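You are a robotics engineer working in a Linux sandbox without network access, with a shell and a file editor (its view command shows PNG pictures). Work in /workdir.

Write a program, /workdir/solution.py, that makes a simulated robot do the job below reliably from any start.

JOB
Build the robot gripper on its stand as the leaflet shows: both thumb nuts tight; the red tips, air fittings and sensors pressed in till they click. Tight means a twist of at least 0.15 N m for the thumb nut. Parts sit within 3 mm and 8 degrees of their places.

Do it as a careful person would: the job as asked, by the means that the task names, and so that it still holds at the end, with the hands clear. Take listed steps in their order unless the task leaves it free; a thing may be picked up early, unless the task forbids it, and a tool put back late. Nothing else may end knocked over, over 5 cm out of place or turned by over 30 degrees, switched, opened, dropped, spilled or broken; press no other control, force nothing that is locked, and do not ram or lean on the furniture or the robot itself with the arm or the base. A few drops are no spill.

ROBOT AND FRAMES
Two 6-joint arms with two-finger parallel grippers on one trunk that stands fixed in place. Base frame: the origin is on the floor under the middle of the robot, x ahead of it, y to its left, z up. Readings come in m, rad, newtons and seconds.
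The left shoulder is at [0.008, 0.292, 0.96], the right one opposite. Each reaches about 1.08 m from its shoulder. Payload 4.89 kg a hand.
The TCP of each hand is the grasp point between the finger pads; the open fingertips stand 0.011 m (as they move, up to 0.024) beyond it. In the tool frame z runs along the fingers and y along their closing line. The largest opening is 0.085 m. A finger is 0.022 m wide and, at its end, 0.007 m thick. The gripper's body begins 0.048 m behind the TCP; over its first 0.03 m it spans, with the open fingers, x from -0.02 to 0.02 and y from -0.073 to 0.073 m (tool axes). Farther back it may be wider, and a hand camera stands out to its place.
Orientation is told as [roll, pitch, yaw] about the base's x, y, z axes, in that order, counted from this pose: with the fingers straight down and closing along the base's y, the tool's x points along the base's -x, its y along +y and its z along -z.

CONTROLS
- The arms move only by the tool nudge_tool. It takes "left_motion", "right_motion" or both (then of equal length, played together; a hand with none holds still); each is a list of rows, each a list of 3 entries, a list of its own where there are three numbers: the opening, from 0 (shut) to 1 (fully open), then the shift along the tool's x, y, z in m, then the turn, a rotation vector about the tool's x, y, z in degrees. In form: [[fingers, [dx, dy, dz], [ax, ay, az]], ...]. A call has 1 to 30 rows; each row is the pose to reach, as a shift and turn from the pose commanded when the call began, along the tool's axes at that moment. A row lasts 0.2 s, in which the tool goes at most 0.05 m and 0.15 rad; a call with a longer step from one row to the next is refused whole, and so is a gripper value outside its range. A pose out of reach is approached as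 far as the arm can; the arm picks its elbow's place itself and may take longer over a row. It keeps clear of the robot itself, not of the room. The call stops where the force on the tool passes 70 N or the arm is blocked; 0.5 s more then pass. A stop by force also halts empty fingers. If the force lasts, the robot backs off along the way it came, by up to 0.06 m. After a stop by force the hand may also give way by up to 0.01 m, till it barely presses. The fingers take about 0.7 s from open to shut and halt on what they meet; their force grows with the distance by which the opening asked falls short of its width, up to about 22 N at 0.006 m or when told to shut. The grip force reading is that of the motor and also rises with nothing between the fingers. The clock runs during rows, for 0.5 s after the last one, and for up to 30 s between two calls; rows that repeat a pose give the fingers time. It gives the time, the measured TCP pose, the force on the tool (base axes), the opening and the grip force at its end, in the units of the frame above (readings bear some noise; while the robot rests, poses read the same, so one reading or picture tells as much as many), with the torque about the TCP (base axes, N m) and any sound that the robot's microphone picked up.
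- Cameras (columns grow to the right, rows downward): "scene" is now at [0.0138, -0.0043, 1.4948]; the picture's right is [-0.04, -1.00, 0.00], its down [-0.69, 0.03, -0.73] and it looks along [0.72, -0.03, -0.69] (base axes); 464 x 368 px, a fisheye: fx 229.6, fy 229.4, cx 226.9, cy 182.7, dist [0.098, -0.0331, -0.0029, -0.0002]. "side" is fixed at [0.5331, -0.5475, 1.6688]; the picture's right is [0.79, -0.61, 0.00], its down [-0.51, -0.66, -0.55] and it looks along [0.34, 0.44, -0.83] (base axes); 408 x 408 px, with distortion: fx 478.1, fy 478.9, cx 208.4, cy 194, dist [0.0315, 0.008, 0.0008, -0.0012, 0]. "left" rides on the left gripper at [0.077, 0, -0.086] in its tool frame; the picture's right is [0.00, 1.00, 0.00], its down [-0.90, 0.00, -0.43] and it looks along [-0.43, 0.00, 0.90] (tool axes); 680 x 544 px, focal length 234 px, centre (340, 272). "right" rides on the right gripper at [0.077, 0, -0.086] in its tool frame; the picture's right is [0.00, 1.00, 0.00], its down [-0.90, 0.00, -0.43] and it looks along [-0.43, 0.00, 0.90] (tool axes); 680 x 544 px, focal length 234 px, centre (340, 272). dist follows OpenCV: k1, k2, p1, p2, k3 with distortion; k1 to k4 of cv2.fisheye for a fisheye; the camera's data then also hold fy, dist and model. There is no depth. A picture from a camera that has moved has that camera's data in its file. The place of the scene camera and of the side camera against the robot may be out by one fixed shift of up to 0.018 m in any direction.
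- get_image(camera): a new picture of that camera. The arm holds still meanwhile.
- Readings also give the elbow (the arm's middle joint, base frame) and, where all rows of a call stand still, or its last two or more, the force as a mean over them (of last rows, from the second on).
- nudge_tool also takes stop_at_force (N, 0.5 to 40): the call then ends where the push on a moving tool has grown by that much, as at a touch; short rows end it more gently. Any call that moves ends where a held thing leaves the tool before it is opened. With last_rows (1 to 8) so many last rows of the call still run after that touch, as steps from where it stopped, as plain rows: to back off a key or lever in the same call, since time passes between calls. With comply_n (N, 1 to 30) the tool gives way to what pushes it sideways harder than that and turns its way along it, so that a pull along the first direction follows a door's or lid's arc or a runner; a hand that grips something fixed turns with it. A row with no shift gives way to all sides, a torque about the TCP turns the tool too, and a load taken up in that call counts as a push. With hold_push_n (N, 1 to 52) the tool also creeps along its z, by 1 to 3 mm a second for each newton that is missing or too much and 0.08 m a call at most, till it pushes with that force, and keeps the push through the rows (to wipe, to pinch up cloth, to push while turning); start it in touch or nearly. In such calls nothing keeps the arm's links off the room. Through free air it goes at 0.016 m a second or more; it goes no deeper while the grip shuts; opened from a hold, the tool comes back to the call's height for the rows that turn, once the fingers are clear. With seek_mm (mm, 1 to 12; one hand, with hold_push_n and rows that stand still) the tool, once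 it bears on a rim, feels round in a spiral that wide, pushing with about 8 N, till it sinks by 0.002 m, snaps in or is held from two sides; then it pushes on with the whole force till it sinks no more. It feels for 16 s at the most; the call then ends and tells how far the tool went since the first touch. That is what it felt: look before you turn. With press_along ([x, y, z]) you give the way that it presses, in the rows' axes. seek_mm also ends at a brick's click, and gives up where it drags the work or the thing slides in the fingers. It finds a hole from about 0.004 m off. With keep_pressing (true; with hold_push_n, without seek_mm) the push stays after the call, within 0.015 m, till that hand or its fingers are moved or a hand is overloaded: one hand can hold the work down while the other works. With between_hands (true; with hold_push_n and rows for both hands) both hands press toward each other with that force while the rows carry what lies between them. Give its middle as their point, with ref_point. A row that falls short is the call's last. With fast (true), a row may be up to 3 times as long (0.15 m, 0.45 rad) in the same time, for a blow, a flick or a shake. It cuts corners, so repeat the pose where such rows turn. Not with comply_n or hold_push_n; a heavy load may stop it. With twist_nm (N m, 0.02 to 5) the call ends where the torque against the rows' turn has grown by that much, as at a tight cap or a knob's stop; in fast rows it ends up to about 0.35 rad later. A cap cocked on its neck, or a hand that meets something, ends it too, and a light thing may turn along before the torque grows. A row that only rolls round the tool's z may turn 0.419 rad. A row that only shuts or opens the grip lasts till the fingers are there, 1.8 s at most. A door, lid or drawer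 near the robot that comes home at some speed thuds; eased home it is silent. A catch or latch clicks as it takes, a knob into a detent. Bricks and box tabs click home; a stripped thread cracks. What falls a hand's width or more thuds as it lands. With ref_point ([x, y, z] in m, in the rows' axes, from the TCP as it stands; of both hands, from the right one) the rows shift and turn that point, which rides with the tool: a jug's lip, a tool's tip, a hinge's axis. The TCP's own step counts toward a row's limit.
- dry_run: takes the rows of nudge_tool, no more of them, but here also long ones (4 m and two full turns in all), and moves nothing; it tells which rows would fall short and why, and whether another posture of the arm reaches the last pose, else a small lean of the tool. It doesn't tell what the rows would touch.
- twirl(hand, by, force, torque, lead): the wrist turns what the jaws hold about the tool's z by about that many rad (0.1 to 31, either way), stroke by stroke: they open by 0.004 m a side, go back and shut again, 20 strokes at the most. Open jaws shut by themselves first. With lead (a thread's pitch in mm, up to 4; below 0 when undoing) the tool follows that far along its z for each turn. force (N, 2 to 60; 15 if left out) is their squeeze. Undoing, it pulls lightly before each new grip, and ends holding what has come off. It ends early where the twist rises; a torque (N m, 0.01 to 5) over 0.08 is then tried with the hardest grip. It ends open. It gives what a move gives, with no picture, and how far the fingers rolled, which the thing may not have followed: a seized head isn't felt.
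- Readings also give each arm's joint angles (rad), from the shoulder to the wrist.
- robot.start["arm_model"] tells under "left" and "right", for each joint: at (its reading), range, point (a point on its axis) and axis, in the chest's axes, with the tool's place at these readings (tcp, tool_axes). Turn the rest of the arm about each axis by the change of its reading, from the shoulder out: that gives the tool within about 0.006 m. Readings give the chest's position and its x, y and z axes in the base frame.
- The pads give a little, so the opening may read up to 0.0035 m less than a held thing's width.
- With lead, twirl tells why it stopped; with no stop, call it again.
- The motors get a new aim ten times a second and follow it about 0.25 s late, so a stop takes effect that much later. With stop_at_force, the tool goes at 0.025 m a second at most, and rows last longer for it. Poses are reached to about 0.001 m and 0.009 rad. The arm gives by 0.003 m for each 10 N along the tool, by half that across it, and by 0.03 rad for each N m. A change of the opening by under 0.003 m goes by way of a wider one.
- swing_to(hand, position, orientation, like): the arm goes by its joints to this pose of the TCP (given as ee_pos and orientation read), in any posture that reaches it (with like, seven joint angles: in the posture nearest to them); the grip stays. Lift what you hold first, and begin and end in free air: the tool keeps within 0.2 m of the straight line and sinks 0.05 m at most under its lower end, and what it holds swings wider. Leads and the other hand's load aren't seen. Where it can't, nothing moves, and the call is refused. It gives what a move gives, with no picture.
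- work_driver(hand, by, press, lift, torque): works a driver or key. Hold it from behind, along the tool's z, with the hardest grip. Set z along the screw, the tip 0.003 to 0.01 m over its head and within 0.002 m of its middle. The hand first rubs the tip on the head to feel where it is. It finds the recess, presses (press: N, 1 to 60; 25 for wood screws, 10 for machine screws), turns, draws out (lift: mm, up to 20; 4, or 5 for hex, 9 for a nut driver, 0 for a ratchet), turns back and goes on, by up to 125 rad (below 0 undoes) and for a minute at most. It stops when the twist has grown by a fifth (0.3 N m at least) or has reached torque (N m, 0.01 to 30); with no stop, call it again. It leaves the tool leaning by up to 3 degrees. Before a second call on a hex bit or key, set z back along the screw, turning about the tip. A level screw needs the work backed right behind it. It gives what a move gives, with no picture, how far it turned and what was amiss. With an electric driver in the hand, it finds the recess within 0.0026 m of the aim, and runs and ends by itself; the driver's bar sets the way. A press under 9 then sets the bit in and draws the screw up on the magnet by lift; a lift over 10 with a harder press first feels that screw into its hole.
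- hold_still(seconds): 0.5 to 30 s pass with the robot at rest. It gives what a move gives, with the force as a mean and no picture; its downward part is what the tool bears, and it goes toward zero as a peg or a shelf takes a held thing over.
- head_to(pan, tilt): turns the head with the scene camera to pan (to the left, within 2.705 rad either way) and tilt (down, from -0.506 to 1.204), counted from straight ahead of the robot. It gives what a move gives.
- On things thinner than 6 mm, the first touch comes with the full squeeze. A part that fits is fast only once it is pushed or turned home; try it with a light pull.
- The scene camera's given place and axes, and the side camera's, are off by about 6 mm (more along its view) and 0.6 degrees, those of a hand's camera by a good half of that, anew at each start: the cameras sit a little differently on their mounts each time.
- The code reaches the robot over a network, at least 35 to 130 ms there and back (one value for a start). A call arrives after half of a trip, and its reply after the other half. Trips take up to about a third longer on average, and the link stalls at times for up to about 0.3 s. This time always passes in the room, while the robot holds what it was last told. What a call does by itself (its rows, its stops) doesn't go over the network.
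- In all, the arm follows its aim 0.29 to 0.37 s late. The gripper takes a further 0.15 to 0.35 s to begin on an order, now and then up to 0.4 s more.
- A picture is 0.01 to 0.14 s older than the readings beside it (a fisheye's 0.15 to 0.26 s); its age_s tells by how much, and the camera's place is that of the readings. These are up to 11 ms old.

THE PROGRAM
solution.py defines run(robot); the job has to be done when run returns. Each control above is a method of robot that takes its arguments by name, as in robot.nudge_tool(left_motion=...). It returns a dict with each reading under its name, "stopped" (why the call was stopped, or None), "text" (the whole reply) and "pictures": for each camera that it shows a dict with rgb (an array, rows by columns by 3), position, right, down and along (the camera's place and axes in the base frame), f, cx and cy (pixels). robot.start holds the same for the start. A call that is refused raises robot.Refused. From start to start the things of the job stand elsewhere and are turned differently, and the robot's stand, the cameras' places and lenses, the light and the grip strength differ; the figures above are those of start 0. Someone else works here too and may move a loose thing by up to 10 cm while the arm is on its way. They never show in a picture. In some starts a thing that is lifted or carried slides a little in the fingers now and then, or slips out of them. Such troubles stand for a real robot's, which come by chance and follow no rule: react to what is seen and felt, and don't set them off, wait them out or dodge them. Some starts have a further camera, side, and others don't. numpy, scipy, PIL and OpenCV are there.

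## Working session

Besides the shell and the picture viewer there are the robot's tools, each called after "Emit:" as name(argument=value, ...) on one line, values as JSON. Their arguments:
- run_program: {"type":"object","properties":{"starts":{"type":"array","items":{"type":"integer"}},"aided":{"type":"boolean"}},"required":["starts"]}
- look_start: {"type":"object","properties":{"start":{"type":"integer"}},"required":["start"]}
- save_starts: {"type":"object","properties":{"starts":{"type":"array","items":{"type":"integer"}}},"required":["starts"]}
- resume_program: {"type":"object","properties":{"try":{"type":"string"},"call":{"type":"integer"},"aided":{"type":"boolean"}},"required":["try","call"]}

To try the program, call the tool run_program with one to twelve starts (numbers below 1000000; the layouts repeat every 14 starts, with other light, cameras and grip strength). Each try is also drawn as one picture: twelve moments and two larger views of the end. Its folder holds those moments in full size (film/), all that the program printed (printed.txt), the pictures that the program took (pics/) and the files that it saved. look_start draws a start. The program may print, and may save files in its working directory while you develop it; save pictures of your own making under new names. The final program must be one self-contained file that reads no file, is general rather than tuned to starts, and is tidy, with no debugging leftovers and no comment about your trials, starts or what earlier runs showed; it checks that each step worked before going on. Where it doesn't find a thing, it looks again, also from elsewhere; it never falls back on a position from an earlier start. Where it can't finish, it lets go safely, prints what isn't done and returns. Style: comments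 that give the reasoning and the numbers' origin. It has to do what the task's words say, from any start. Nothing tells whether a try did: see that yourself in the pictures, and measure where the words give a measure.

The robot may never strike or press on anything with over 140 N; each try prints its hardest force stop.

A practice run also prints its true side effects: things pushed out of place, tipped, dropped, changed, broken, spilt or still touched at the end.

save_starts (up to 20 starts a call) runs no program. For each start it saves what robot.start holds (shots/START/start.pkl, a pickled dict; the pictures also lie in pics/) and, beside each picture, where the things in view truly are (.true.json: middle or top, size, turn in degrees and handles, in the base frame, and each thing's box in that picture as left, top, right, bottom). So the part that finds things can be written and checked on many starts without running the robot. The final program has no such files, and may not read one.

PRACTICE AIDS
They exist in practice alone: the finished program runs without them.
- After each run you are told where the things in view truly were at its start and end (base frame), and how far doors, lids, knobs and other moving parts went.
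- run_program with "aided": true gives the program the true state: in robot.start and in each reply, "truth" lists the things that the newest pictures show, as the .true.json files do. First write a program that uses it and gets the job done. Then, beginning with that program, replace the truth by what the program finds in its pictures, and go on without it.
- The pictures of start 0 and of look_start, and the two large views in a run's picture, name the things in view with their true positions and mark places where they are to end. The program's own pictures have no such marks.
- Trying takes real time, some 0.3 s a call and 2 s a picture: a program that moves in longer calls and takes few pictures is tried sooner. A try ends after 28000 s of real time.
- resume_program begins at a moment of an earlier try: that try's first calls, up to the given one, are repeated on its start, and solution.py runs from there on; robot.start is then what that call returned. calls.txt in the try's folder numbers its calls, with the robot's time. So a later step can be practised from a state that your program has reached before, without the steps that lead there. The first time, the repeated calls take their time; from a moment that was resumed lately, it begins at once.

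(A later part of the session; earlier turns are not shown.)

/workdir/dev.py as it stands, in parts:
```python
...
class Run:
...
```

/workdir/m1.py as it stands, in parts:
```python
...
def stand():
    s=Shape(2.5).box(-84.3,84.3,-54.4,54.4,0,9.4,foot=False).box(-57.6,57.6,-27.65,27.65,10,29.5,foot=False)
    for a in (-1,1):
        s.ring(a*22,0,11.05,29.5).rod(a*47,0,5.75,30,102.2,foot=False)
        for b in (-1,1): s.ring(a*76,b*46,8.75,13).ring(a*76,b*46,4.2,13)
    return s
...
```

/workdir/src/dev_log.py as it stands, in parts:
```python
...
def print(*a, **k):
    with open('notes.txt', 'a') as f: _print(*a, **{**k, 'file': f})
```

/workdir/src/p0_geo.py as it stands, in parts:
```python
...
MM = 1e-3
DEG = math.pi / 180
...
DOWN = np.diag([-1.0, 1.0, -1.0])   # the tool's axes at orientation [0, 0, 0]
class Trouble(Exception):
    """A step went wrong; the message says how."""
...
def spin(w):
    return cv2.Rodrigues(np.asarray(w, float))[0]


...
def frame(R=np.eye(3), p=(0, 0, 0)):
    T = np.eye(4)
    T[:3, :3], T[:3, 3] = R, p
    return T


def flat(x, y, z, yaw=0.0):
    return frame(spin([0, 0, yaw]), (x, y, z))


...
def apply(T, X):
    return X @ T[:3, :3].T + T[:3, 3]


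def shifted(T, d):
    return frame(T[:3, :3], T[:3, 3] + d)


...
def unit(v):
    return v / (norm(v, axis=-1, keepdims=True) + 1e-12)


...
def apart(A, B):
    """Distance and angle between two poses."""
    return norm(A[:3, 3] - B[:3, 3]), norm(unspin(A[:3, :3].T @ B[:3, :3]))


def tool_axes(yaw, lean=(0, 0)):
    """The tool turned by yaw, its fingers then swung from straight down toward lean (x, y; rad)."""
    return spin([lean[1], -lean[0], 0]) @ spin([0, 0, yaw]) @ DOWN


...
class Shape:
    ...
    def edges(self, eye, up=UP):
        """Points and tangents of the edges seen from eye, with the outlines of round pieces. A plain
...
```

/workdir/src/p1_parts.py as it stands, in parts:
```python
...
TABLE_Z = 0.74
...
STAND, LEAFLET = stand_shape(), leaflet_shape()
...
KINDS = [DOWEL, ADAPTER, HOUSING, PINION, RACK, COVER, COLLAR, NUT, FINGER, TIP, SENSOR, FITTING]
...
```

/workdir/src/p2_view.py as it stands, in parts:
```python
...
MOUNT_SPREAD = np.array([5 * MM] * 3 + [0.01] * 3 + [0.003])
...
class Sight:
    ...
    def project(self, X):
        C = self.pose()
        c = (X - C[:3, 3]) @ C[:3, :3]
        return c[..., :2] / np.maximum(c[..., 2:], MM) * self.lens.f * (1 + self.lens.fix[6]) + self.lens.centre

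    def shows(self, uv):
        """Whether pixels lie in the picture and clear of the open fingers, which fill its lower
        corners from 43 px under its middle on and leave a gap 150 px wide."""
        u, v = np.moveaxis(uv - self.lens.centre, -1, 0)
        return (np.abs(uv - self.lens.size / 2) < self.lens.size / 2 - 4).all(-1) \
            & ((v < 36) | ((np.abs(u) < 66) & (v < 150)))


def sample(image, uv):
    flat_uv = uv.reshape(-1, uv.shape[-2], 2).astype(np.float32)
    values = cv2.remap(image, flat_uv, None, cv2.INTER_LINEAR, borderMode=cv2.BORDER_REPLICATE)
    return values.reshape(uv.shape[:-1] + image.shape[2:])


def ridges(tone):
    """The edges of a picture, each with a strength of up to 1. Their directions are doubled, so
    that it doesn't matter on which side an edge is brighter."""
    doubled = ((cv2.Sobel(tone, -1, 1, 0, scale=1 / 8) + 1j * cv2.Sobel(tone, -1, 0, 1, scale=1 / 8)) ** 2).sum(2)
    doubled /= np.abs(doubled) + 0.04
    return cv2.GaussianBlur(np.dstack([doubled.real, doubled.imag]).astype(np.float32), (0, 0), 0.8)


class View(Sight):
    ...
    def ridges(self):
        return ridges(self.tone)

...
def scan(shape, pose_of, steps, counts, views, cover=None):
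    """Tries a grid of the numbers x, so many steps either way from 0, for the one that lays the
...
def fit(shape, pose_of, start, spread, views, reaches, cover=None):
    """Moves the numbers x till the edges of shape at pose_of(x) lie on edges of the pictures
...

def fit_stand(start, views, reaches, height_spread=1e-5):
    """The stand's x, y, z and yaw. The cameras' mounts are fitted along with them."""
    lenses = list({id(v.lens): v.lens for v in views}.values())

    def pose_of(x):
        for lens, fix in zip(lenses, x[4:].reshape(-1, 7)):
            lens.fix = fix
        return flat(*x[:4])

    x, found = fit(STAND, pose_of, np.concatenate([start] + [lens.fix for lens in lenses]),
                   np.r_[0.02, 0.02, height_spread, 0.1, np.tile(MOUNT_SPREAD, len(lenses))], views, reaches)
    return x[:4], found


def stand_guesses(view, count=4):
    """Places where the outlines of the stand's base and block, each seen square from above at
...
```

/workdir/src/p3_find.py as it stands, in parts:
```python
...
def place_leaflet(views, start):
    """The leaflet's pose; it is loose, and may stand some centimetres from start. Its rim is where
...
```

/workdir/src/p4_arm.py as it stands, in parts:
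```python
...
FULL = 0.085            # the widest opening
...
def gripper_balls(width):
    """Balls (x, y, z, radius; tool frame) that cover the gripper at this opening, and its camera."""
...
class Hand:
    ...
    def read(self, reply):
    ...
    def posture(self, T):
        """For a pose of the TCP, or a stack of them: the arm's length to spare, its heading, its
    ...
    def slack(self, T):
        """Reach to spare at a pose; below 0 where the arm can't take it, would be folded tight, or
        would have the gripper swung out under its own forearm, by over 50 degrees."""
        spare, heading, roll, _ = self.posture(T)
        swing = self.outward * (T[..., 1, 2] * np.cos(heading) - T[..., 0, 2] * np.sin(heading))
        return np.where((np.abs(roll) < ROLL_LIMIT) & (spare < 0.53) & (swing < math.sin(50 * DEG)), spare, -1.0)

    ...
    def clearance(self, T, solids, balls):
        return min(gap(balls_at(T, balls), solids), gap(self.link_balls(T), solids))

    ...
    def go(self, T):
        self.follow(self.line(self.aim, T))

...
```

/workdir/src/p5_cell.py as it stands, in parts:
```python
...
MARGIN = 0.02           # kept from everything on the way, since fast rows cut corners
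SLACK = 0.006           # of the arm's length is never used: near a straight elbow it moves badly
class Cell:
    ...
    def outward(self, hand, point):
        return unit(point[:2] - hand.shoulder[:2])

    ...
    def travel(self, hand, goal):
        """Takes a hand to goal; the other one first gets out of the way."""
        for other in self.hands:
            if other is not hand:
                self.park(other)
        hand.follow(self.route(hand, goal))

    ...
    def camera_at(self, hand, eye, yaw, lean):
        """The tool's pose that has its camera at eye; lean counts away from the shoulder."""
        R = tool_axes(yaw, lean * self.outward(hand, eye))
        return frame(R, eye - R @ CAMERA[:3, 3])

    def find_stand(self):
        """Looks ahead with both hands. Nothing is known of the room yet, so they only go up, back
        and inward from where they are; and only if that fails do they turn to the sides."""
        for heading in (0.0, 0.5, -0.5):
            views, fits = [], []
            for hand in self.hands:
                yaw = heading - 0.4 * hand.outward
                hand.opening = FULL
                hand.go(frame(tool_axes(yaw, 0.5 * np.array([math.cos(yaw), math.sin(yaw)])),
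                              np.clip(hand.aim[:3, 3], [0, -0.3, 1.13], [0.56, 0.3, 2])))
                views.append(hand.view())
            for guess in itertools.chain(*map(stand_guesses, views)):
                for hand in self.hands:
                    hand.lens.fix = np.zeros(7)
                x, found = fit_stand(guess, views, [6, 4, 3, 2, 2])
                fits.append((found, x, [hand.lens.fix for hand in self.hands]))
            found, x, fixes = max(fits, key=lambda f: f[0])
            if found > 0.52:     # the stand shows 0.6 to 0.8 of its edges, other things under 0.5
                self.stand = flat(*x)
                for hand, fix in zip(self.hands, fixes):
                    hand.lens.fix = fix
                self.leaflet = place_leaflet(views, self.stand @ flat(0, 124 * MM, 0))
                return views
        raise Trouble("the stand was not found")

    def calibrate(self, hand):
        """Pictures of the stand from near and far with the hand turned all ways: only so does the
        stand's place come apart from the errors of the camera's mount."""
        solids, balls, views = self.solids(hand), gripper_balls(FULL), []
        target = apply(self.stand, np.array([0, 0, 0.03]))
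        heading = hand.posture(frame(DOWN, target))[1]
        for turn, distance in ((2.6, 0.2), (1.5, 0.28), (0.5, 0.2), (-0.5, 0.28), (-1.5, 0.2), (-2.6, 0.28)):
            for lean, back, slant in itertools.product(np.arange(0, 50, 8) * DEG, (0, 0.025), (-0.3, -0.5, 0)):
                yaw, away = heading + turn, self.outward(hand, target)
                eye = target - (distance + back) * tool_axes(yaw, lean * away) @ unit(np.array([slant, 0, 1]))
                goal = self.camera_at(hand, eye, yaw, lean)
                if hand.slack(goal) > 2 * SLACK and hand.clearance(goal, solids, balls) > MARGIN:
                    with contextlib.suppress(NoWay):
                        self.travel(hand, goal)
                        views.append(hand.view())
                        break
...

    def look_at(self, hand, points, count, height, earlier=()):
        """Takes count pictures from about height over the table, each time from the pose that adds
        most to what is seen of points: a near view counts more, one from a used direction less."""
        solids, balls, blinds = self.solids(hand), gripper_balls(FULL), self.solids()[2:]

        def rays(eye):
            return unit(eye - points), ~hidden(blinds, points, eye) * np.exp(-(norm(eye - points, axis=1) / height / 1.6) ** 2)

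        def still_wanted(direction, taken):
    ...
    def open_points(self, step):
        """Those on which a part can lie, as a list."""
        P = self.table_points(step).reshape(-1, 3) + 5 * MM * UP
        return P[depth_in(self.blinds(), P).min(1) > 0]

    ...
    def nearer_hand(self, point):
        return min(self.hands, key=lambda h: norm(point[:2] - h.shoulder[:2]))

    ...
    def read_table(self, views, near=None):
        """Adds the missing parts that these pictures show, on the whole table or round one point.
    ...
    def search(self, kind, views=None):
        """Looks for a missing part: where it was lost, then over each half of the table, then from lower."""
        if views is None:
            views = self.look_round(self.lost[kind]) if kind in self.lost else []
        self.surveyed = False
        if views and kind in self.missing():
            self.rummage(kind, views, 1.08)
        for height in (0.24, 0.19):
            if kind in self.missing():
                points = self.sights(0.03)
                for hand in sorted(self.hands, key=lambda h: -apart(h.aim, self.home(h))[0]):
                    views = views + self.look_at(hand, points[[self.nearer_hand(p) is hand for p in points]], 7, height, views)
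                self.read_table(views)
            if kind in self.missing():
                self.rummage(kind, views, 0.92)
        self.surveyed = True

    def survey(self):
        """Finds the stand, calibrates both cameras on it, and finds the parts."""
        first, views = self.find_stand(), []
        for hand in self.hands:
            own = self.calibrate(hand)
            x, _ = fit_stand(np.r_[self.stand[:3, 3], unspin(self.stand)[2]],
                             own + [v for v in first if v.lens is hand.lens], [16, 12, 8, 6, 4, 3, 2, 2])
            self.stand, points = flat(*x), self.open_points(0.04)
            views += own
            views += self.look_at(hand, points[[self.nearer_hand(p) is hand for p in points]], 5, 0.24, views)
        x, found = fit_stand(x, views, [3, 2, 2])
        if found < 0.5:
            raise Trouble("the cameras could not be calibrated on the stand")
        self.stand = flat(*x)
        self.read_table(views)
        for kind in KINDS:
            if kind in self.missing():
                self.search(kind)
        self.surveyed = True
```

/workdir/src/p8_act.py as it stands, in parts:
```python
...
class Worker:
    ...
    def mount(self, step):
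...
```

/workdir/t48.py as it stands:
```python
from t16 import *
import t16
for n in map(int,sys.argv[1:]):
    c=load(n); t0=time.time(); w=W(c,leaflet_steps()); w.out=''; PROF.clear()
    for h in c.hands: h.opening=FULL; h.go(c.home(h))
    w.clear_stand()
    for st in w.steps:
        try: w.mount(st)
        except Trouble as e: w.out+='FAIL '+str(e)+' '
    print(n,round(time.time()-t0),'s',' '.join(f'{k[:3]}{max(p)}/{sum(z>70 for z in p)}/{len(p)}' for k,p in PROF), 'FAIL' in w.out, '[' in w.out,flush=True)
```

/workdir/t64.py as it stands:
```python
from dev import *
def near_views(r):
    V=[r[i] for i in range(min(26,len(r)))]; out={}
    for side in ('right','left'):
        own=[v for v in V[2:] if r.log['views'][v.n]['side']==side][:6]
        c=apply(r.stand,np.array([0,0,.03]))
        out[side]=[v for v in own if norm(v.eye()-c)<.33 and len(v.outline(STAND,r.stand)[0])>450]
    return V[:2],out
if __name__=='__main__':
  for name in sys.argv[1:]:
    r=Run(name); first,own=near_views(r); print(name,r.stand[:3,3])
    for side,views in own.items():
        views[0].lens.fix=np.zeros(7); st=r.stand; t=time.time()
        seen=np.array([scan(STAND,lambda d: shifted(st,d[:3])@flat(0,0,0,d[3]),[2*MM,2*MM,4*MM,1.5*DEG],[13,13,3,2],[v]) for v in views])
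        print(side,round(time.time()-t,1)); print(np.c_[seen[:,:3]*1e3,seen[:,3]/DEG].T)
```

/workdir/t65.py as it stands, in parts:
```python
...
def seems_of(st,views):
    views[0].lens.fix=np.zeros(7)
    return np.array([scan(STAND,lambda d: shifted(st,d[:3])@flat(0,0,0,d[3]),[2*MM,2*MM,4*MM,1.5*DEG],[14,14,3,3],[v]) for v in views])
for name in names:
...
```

```bash
cd /workdir && sed -i 's/\[2\*MM,2\*MM,4\*MM,1.5\*DEG\],\[14,14,3,3\]/[2*MM,2*MM,5*MM,2*DEG],[15,15,2,2]/' t65.py && (python3 t65.py 1 020 022 018 > /tmp/a.txt &  python3 t65.py 2 021 019 017 016 > /tmp/b.txt; wait); cat /tmp/a.txt /tmp/b.txt
```

```text
018_start1 | r6 A 0.84 0.0 B 0.84 0.0 res 4 fix 3 4 | l6 A 0.84 0.1 B 0.84 0.1 res 3 fix 5 15
018_start12 | r6 A 0.72 0.0 B 0.72 0.0 res 4 fix 6 4 | l6 A 0.77 0.0 B 0.77 0.0 res 1 fix 8 3
018_start4 | r6 A 0.78 0.1 B 0.78 0.1 res 3 fix 6 7 | l6 A 0.74 0.1 B 0.74 0.1 res 1 fix 5 6
018_start8 | r6 A 0.85 0.0 B 0.85 0.0 res 3 fix 5 4 | l6 A 0.83 0.0 B 0.83 0.0 res 3 fix 3 2
020_start15 | r6 A 0.82 0.1 B 0.82 0.1 res 3 fix 3 8 | l6 A 0.86 0.1 B 0.86 0.1 res 4 fix 9 5
020_start18 | r6 A 0.84 0.1 B 0.84 0.1 res 2 fix 4 9 | l6 A 0.86 0.1 B 0.86 0.1 res 1 fix 3 7
020_start19 | r6 A 0.79 0.0 B 0.79 0.0 res 1 fix 4 6 | l6 A 0.84 0.1 B 0.84 0.1 res 1 fix 2 11
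020_start21 | r6 A 0.71 0.1 B 0.71 0.1 res 1 fix 1 5 | l6 A 0.81 0.1 B 0.81 0.1 res 3 fix 5 6
020_start22 | r6 A 0.82 0.1 B 0.82 0.1 res 1 fix 4 3 | l6 A 0.79 0.1 B 0.79 0.1 res 4 fix 2 4
020_start23 | r6 A 0.79 0.1 B 0.79 0.1 res 1 fix 3 4 | l6 A 0.74 0.2 B 0.74 0.2 res 4 fix 4 14
020_start24 | r6 A 0.86 0.0 B 0.86 0.0 res 3 fix 2 5 | l6 A 0.82 0.0 B 0.82 0.0 res 1 fix 3 8
020_start26 | r6 A 0.86 0.1 B 0.86 0.1 res 3 fix 6 12 | l6 A 0.85 0.1 B 0.85 0.1 res 1 fix 3 3
020_start27 | r6 A 0.78 0.1 B 0.78 0.1 res 1 fix 1 6 | l6 A 0.86 0.1 B 0.86 0.1 res 4 fix 3 9
022_start14 | r6 A 0.83 6.9 B 0.83 6.9 res 1 fix 5 12 | l6 A 0.72 6.6 B 0.72 6.6 res 1 fix 2 4
022_start16 | r6 A 0.77 0.1 B 0.77 0.1 res 2 fix 5 6 | l6 A 0.86 0.0 B 0.86 0.0 res 3 fix 4 12
022_start17 | r6 A 0.80 0.2 B 0.80 0.2 res 3 fix 5 7 | l6 A 0.84 0.1 B 0.84 0.1 res 1 fix 6 5
022_start20 | r6 A 0.75 0.1 B 0.75 0.1 res 3 fix 5 2 | l6 A 0.69 0.0 B 0.69 0.0 res 1 fix 3 4
022_start25 | r6 A 0.78 0.1 B 0.78 0.1 res 1 fix 8 11 | l6 A 0.76 0.1 B 0.76 0.1 res 1 fix 4 6
022_start29 | r6 A 0.71 0.2 B 0.71 0.2 res 2 fix 6 5 | l6 A 0.72 0.0 B 0.72 0.0 res 3 fix 5 3
022_start33 | r6 A 0.82 0.1 B 0.82 0.1 res 3 fix 5 3 | l6 A 0.79 0.1 B 0.79 0.1 res 1 fix 2 12
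022_start36 | r6 A 0.82 0.1 B 0.82 0.1 res 4 fix 5 11 | l6 A 0.85 0.0 B 0.85 0.0 res 4 fix 3 10
022_start51 | r6 A 0.82 0.1 B 0.82 0.1 res 3 fix 7 9 | l6 A 0.76 0.1 B 0.76 0.1 res 3 fix 5 8
022_start52 | r6 A 0.83 0.1 B 0.83 0.1 res 1 fix 4 8 | l6 A 0.85 0.0 B 0.85 0.0 res 1 fix 6 11
016_start1 | r6 A 0.85 0.1 B 0.85 0.1 res 3 fix 3 6 | l6 A 0.84 0.0 B 0.84 0.0 res 4 fix 5 9
016_start10 | r6 A 0.81 0.1 B 0.81 0.1 res 3 fix 3 15 | l6 A 0.80 0.0 B 0.80 0.0 res 4 fix 2 8
016_start5 | r6 A 0.85 0.1 B 0.85 0.1 res 3 fix 6 8 | l6 A 0.82 0.1 B 0.82 0.1 res 1 fix 6 9
016_start7 | r6 A 0.80 0.1 B 0.80 0.1 res 4 fix 7 5 | l6 A 0.87 0.0 B 0.87 0.0 res 1 fix 2 4
017_start0 | r6 A 0.85 0.1 B 0.85 0.1 res 1 fix 5 8 | l6 A 0.85 0.2 B 0.84 0.2 res 1 fix 4 7
017_start1 | r6 A 0.85 0.1 B 0.85 0.1 res 4 fix 3 5 | l6 A 0.85 0.0 B 0.85 0.0 res 1 fix 4 11
017_start6 | r6 A 0.82 0.1 B 0.82 0.1 res 1 fix 5 2 | l6 A 0.87 0.1 B 0.87 0.1 res 1 fix 4 4
017_start7 | r6 A 0.80 0.0 B 0.80 0.0 res 1 fix 7 5 | l6 A 0.87 0.0 B 0.87 0.0 res 1 fix 2 5
019_start1 | r6 A 0.85 0.1 B 0.85 0.1 res 3 fix 3 3 | l6 A 0.84 0.1 B 0.84 0.1 res 4 fix 5 13
019_start12 | r6 A 0.72 0.0 B 0.72 0.0 res 3 fix 6 5 | l6 A 0.77 0.0 B 0.77 0.0 res 1 fix 9 13
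019_start3 | r6 A 0.77 0.1 B 0.77 0.1 res 3 fix 3 4 | l6 A 0.84 0.0 B 0.84 0.0 res 1 fix 9 8
019_start4 | r6 A 0.78 0.2 B 0.78 0.2 res 3 fix 6 7 | l6 A 0.74 0.0 B 0.74 0.0 res 1 fix 5 4
021_start28 | r6 A 0.87 0.0 B 0.87 0.0 res 3 fix 2 3 | l6 A 0.79 0.1 B 0.79 0.1 res 1 fix 1 6
021_start30 | r6 A 0.88 0.1 B 0.88 0.1 res 4 fix 3 10 | l6 A 0.74 0.1 B 0.74 0.1 res 3 fix 7 10
021_start31 | r6 A 0.82 0.0 B 0.82 0.0 res 3 fix 7 8 | l6 A 0.82 0.0 B 0.82 0.0 res 3 fix 4 8
021_start32 | r6 A 0.76 0.2 B 0.76 0.2 res 1 fix 2 3 | l6 A 0.85 0.0 B 0.85 0.0 res 3 fix 10 8
021_start34 | r6 A 0.84 0.1 B 0.84 0.1 res 1 fix 6 3 | l6 A 0.84 0.0 B 0.84 0.0 res 4 fix 6 5
021_start35 | r6 A 0.83 0.0 B 0.83 0.0 res 3 fix 4 6 | l6 A 0.84 0.1 B 0.84 0.1 res 2 fix 2 10
021_start37 | r6 A 0.81 0.1 B 0.81 0.1 res 1 fix 3 3 | l6 A 0.83 0.1 B 0.83 0.1 res 3 fix 5 6
021_start38 none none
021_start39 | r6 A 0.73 0.1 B 0.73 0.1 res 1 fix 3 6 | l6 A 0.80 0.1 B 0.80 0.1 res 2 fix 1 12
021_start40 | r6 A 0.82 0.1 B 0.82 0.1 res 4 fix 6 4 | l6 A 0.70 0.1 B 0.70 0.1 res 4 fix 5 8
```

```bash
cd /workdir && tail -3 runs/021_start38/notes.txt | cut -c1-200; cat > t66.py <<'EOF'
from t64 import *
names=[n for n in sorted(os.listdir('runs')) if n[:3] in sys.argv[1:]]
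TRUE={}
for name in names:
    r=Run(name)
    if len(r)<2: continue
    views=[r[0],r[1]]; true=r.stand[:2,3].copy()
    if name=='022_start14': true=np.array([.855,-.04])
    for v in views: v.lens.fix=np.zeros(7)
    G=[stand_guesses(v) for v in views]; line=name+f' {true} '
    for v,gs in zip(views,G):
        res=[]
        for g in gs:
            x,f=fit(STAND,lambda x: flat(x[0],x[1],.74+x[2],x[3]),np.r_[g[:2],0,g[3]],[.01,.01,.004,.05],[v],[3,2,2])
            res.append((round(f,2),round(norm(x[:2]-true)*1e3),round(norm(g[:2]-true)*1e3)))
        line+=' | '+' '.join(f'{f}:{a}/{b}' for f,a,b in res)
    print(line,flush=True)
EOF
(python3 t66.py 020 022 018 > /tmp/a.txt &  python3 t66.py 021 019 017 016 > /tmp/b.txt; wait); cat /tmp/a.txt /tmp/b.txt
```

```text
Stopped: no clear way for the right hand
Not mounted: dowel, dowel, adapter plate, housing, pinion, rack, rack, cover plate, collar, collar, thumb nut, thumb nut, finger, finger, red tip, red tip, air fitting, air fitting, sensor, sensor
018_start1 [0.855 0.11 ]  | 0.79:3/4 0.35:207/205 0.51:26/25 0.49:20/20 | 0.82:7/6 0.56:11/14 0.43:17/19 0.43:19/22
018_start12 [0.855 0.06 ]  | 0.61:10/9 0.31:179/179 0.38:240/240 0.39:244/243 | 0.69:3/4 0.36:148/149 0.38:267/268 0.5:425/429
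018_start4 [0.855 0.01 ]  | 0.66:9/6 0.31:181/177 0.45:265/267 0.34:154/154 | 0.65:5/6 0.28:172/171 0.29:304/303 0.33:14/14
018_start8 [0.855 0.16 ]  | 0.81:3/1 0.41:346/345 0.44:312/315 0.62:8/16 | 0.76:5/2 0.45:9/13 0.45:17/17 0.46:15/15
020_start15 [0.855 0.11 ]  | 0.75:1/1 0.33:203/202 0.57:13/16 0.32:219/221 | 0.81:6/9 0.41:206/208 0.52:4/7 0.49:20/23
020_start18 [0.855 0.01 ]  | 0.8:3/1 0.54:10/16 0.45:10/14 0.25:182/182 | 0.79:6/1 0.29:177/176 0.5:10/14 0.48:10/16
020_start19 [0.855 0.06 ]  | 0.67:3/4 0.34:174/183 0.29:219/220 0.52:6/12 | 0.83:3/4 0.5:19/18 0.49:9/12 0.33:205/205
020_start21 [0.718 0.145]  | 0.67:6/4 0.41:19/19 0.31:216/214 0.36:18/18 | 0.71:3/4 0.36:19/19 0.41:10/12 0.41:227/226
020_start22 [0.855 0.16 ]  | 0.79:3/1 0.55:10/16 0.34:349/345 0.31:204/202 | 0.72:3/1 0.46:9/16 0.49:11/14 0.4:34/31
020_start23 [0.905 0.11 ]  | 0.75:2/3 0.35:193/195 0.5:14/17 0.47:8/13 | 0.71:2/3 0.46:11/13 0.38:16/20 0.39:416/418
020_start24 [0.788 0.075]  | 0.81:5/4 0.51:23/20 0.38:17/18 0.39:17/17 | 0.73:4/6 0.4:18/21 0.43:18/18 0.24:324/327
020_start26 [0.855 0.06 ]  | 0.83:3/11 0.65:6/7 0.34:166/166 0.4:15/15 | 0.79:5/6 0.36:147/150 0.5:14/16 0.4:267/269
020_start27 [0.855 0.01 ]  | 0.72:3/4 0.45:6/11 0.43:23/19 0.31:243/240 | 0.83:2/5 0.59:13/11 0.47:12/19 0.45:242/243
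022_start14 [ 0.855 -0.04 ]  | 0.8:8/8 0.41:276/268 0.5:9/12 0.5:18/21 | 0.61:3/4 0.43:6/13 0.35:277/273 0.33:13/17
022_start16 [0.855 0.06 ]  | 0.6:2/4 0.34:163/163 0.43:8/12 0.49:85/81 | 0.81:8/7 0.55:9/13 0.5:19/19 0.43:211/214
022_start17 [0.855 0.16 ]  | 0.75:4/4 0.53:4/14 0.4:187/183 0.38:263/262 | 0.74:13/10 0.44:238/240 0.44:270/267 0.4:364/359
022_start20 [0.855 0.01 ]  | 0.68:5/10 0.31:183/182 0.26:281/283 0.35:263/261 | 0.57:4/2 0.36:275/272 0.24:200/195 0.4:21/17
022_start25 [0.855 0.01 ]  | 0.7:11/9 0.29:323/319 0.29:288/285 0.43:216/212 | 0.66:4/4 0.33:270/269 0.41:5/13 0.45:13/17
022_start29 [0.855 0.11 ]  | 0.62:14/11 0.32:195/196 0.38:30/32 0.44:13/14 | 0.65:1/2 0.36:22/20 0.36:14/13 0.23:222/221
022_start33 [0.855 0.06 ]  | 0.73:1/7 0.53:16/19 0.28:216/214 0.43:35/40 | 0.69:7/7 0.52:3/11 0.41:20/21 0.43:277/276
022_start36 [0.855 0.16 ]  | 0.77:3/2 0.32:207/206 0.5:11/17 0.55:7/13 | 0.79:3/7 0.46:12/12 0.49:14/20 0.3:206/208
022_start51 [0.905 0.11 ]  | 0.69:6/4 0.38:204/207 0.39:161/161 0.43:204/201 | 0.65:2/9 0.42:170/172 0.28:168/167 0.49:8/11
022_start52 [0.788 0.074]  | 0.8:6/8 0.58:24/17 0.33:25/24 0.42:186/190 | 0.83:10/9 0.47:25/22 0.51:11/10 0.24:328/325
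016_start1 [0.855 0.11 ]  | 0.78:3/4 0.49:24/25 0.34:207/205 0.5:19/20 | 0.82:7/6 0.54:10/14 0.47:19/22 0.46:17/19
016_start10 [0.788 0.075]  | 0.75:10/5 0.5:30/21 0.37:14/13 0.35:324/323 | 0.69:6/3 0.41:19/18 0.3:332/329 0.42:16/14
016_start5 [0.855 0.06 ]  | 0.8:3/7 0.33:217/216 0.56:10/10 0.49:29/30 | 0.79:8/3 0.47:11/15 0.52:16/15 0.39:278/276
016_start7 [0.718 0.145]  | 0.77:10/7 0.54:26/21 0.35:24/25 0.54:7/15 | 0.85:1/1 0.49:13/14 0.43:17/18 0.42:16/15
017_start0 [ 0.855 -0.04 ]  | 0.76:4/6 0.38:280/272 0.34:183/184 0.45:411/417 | 0.8:6/1 0.48:18/16 0.43:14/17 0.39:274/276
017_start1 [0.855 0.11 ]  | 0.78:5/3 0.54:10/15 0.48:24/26 0.34:205/208 | 0.83:7/6 0.56:11/14 0.44:17/19 0.41:20/21
017_start6 [0.855 0.01 ]  | 0.75:5/2 0.5:7/13 0.41:17/17 0.43:216/216 | 0.76:9/6 0.46:269/265 0.5:8/10 0.48:18/20
017_start7 [0.718 0.145]  | 0.77:11/8 0.59:17/17 0.33:31/29 0.32:136/140 | 0.85:1/2 0.42:14/14 0.46:15/16 0.46:231/231
019_start1 [0.855 0.11 ]  | 0.79:2/3 0.34:205/205 0.52:28/28 0.6:7/17 | 0.83:6/6 0.55:10/14 0.42:17/19 0.45:23/21
019_start12 [0.855 0.06 ]  | 0.61:10/9 0.31:179/179 0.38:240/240 0.39:244/243 | 0.69:2/4 0.38:148/149 0.37:267/268 0.48:425/429
019_start3 [0.855 0.16 ]  | 0.7:2/3 0.36:267/265 0.34:182/181 0.49:6/16 | 0.83:8/5 0.58:7/11 0.42:366/368 0.42:12/19
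019_start4 [0.855 0.01 ]  | 0.64:10/6 0.31:180/177 0.33:153/154 0.46:265/267 | 0.62:5/6 0.27:173/171 0.27:303/303 0.32:13/14
021_start28 [ 0.855 -0.04 ]  | 0.82:2/3 0.63:10/14 0.41:278/272 0.34:182/182 | 0.74:2/1 0.42:10/14 0.42:17/16 0.39:274/273
021_start30 [0.855 0.06 ]  | 0.83:8/13 0.42:159/154 0.34:177/177 0.56:15/24 | 0.65:3/7 0.36:21/22 0.34:269/264 0.35:8/10
021_start31 [0.855 0.16 ]  | 0.79:3/3 0.43:180/180 0.55:6/14 0.55:11/16 | 0.76:8/9 0.42:235/234 0.53:12/17 0.41:361/359
021_start32 [0.855 0.01 ]  | 0.6:2/7 0.23:175/176 0.3:150/148 0.43:14/20 | 0.78:2/3 0.46:10/13 0.29:174/173 0.41:17/17
021_start34 [0.855 0.01 ]  | 0.8:4/4 0.51:12/17 0.34:184/186 0.49:13/13 | 0.8:8/8 0.5:23/24 0.51:8/12 0.4:264/264
021_start35 [0.718 0.145]  | 0.75:4/3 0.49:16/14 0.34:16/17 0.46:14/18 | 0.76:1/5 0.35:14/16 0.44:14/14 0.39:231/231
021_start37 [0.905 0.11 ]  | 0.69:3/7 0.43:196/195 0.51:191/182 0.35:156/153 | 0.78:6/5 0.46:17/14 0.48:15/19 0.36:200/200
021_start38 [0.787 0.077]  | 0.7:7/11 0.42:30/28 0.43:23/25 0.26:316/321 | 0.69:7/6 0.29:340/336 0.42:22/20 0.42:270/266
021_start39 [0.855 0.01 ]  | 0.65:1/4 0.31:328/321 0.3:290/287 0.42:219/221 | 0.74:2/5 0.41:216/215 0.41:29/28 0.5:10/11
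021_start40 [0.855 0.06 ]  | 0.74:6/6 0.29:173/173 0.46:18/16 0.4:266/266 | 0.66:4/3 0.29:19/18 0.29:152/151 0.34:260/266
```

```bash
cd /workdir && cp -r src old/src_ctx8 && cat /tmp/e2.py; cat > /tmp/ed.py <<'EOF'
exec(open('/tmp/e2.py').read())
s=open('src/p2_view.py').read()
a=s.index('def fit_stand(')
s=s[:a]+'''def fit_stand(stand, views, reaches):
    """The stand's pose, and the share of its edges that were found. The cameras' mounts are
    fitted along with it; the table's height is taken as known, and sets their scale."""
    lenses = list({id(v.lens): v.lens for v in views}.values())

    def pose_of(x):
        for lens, fix in zip(lenses, x[3:].reshape(-1, 7)):
            lens.fix = fix
        return stand @ flat(x[0], x[1], 0, x[2])

    x, found = fit(STAND, pose_of, np.concatenate([np.zeros(3)] + [lens.fix for lens in lenses]),
                   np.r_[0.02, 0.02, 0.1, np.tile(MOUNT_SPREAD, len(lenses))], views, reaches)
    return pose_of(x), found


def recentre_stand(stand, views):
    """The stand's pose from near pictures, if it is within 3 cm of the given one. Each picture is
    searched by itself; as they look from all sides, the errors of the mount cancel in the median."""
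    x, y, _, yaw = np.median([scan(STAND, lambda d: stand @ flat(*d), [2 * MM, 2 * MM, 5 * MM, 2 * DEG], [15, 15, 2, 2], [view])
                              for view in views], axis=0)
    return stand @ flat(x, y, 0, yaw)


def spot_stand(view):
    """The share of the stand's edges that one picture shows, and its pose: where the outlines of its
    base and block, each seen square from above at its own height, best match the picture's edges."""
    cell, corner = 3 * MM, np.array([0.3, -0.6])
    grid = corner + np.moveaxis(np.mgrid[:330, :400], 0, -1) * cell
    fields = []
    for z in (9.4 * MM, 29.5 * MM):
        uv = view.project(np.dstack([grid, np.full(grid.shape[:2], TABLE_Z + z)]))
        fields.append((z, cv2.split(ridges(sample(view.tone, uv)) * view.shows(uv)[..., None])))
    best, guess = -1, None
    for yaw in np.arange(-180, 0, 3) * DEG:
        score = 1.0
        for z, field in fields:
            level = np.abs(STAND.points[:, 2] - z) < MM
            P, T = (A[level] @ spin([0, 0, yaw]).T for A in (STAND.points, STAND.tangents))
            kernel = np.zeros((71, 71), complex)
            np.add.at(kernel, tuple(np.round(P[:, :2] / cell + 35).astype(int).T), -(T[:, 1] + 1j * T[:, 0]) ** 2 / len(P))
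            score = score * np.maximum(0, cv2.filter2D(field[0], -1, kernel.real) + cv2.filter2D(field[1], -1, kernel.imag))
        if score.max() > best:
            best, guess = score.max(), flat(*grid.reshape(-1, 2)[score.argmax()], TABLE_Z, yaw)
    x, found = fit(STAND, lambda x: guess @ flat(*x), np.zeros(4), [0.01, 0.01, 0.004, 0.05], [view], (3, 2, 2))
    return found, guess @ flat(x[0], x[1], 0, x[3])


'''
open('src/p2_view.py','w').write(s)
s=open('src/p5_cell.py').read()
a=s.index('    def find_stand(self):'); b=s.index('    def look_at(self')
s=s[:a]+'''    def find_stand(self):
        """Looks ahead with both hands. Nothing is known of the room yet, so they only go up, back
        and inward from where they are; and only if that fails do they turn to the sides."""
        for heading in (0.0, 0.5, -0.5):
            views = []
            for hand in self.hands:
                yaw = heading - 0.4 * hand.outward
                hand.opening = FULL
                hand.go(frame(tool_axes(yaw, 0.5 * np.array([math.cos(yaw), math.sin(yaw)])),
                              np.clip(hand.aim[:3, 3], [0, -0.3, 1.13], [0.56, 0.3, 2])))
                views.append(hand.view())
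            (_, other), (found, best) = sorted(map(spot_stand, views), key=lambda spot: spot[0])
            agreed = apart(best, other)[0] < 0.025
            if agreed or found > 0.58:      # the stand shows 0.6 to 0.85 of its edges, other things up to 0.5
                self.stand = shifted(best, agreed * (other - best)[:3, 3] / 2)
                self.leaflet = place_leaflet(views, self.stand @ flat(0, 124 * MM, 0))
                return
        raise Trouble("the stand was not found")

    def circle_stand(self, hand):
        """Pictures of the stand from near and far with the hand turned all ways: only so does the
        stand's place come apart from the errors of the camera's mount."""
        solids, balls, views = self.solids(hand), gripper_balls(FULL), []
        target = apply(self.stand, np.array([0, 0, 0.03]))
        heading = hand.posture(frame(DOWN, target))[1]
        for turn, distance in ((2.6, 0.2), (1.5, 0.28), (0.5, 0.2), (-0.5, 0.28), (-1.5, 0.2), (-2.6, 0.28)):
            for lean, back, slant in itertools.product(np.arange(0, 50, 8) * DEG, (0, 0.025), (-0.3, -0.5, 0)):
                yaw, away = heading + turn, self.outward(hand, target)
                eye = target - (distance + back) * tool_axes(yaw, lean * away) @ unit(np.array([slant, 0, 1]))
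                goal = self.camera_at(hand, eye, yaw, lean)
                if hand.slack(goal) > 2 * SLACK and hand.clearance(goal, solids, balls) > MARGIN:
                    with contextlib.suppress(NoWay):
                        self.travel(hand, goal)
                        views.append(hand.view())
                        break
        return views

    def calibrate(self, hand):
        """Fits a camera's mount and the stand's place to each other; returns the pictures."""
        for _ in range(3):
            hand.lens.fix, views = np.zeros(7), self.circle_stand(hand)
            if len(views) > 2:
                self.stand = recentre_stand(self.stand, views)
                stand, found = fit_stand(self.stand, views, (8, 6, 4, 3, 2, 2))
                if found > 0.55:        # a right fit finds 0.7 to 0.9 of the edges, a wrong one under 0.4
                    self.stand = stand
                    return views
        raise Trouble(f"the {hand.side} camera could not be calibrated on the stand")

'''+s[b:]
a=s.index('        first, views = self.find_stand(), []'); b=s.index('        self.read_table(views)\n        for kind in KINDS:')
s=s[:a]+'''        self.find_stand()
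        views = []
        for hand in self.hands:
            views += self.calibrate(hand)
            points = self.open_points(0.04)
            views += self.look_at(hand, points[[self.nearer_hand(p) is hand for p in points]], 5, 0.24, views)
        self.stand, _ = fit_stand(self.stand, views, (3, 2, 2))
'''+s[b:]
open('src/p5_cell.py','w').write(s)
EOF
python3 /tmp/ed.py; grep -n "fit_stand\|stand_guesses\|\.calibrate" src/*.py dev.py t13.py t48.py fake.py | grep -v "^src/p[25]"
```

```text
exec(open('/tmp/e1.py').read().split("\n\n")[0]) if False else None
def sub(f,a,b,n=1):
    f='/workdir/src/'+f; s=open(f).read()
    assert s.count(a)>=1,(f,a)
    assert n==0 or s.count(a)==n,(f,a,s.count(a))
    open(f,'w').write(s.replace(a,b))
src/dev_survey.py:8:            own = cell.calibrate(hand)
src/dev_survey.py:9:            x, found = fit_stand(np.r_[cell.stand[:3, 3], unspin(cell.stand)[2]], own + [v for v in first if v.lens is hand.lens], [16, 12, 8, 6, 4, 3, 2, 2])
dev.py:54:    x,f=fit_stand(np.r_[r.stand[:3,3],unspin(r.stand)[2]],V[2:],[3,2,2]); r.stand=flat(*x); return r
```

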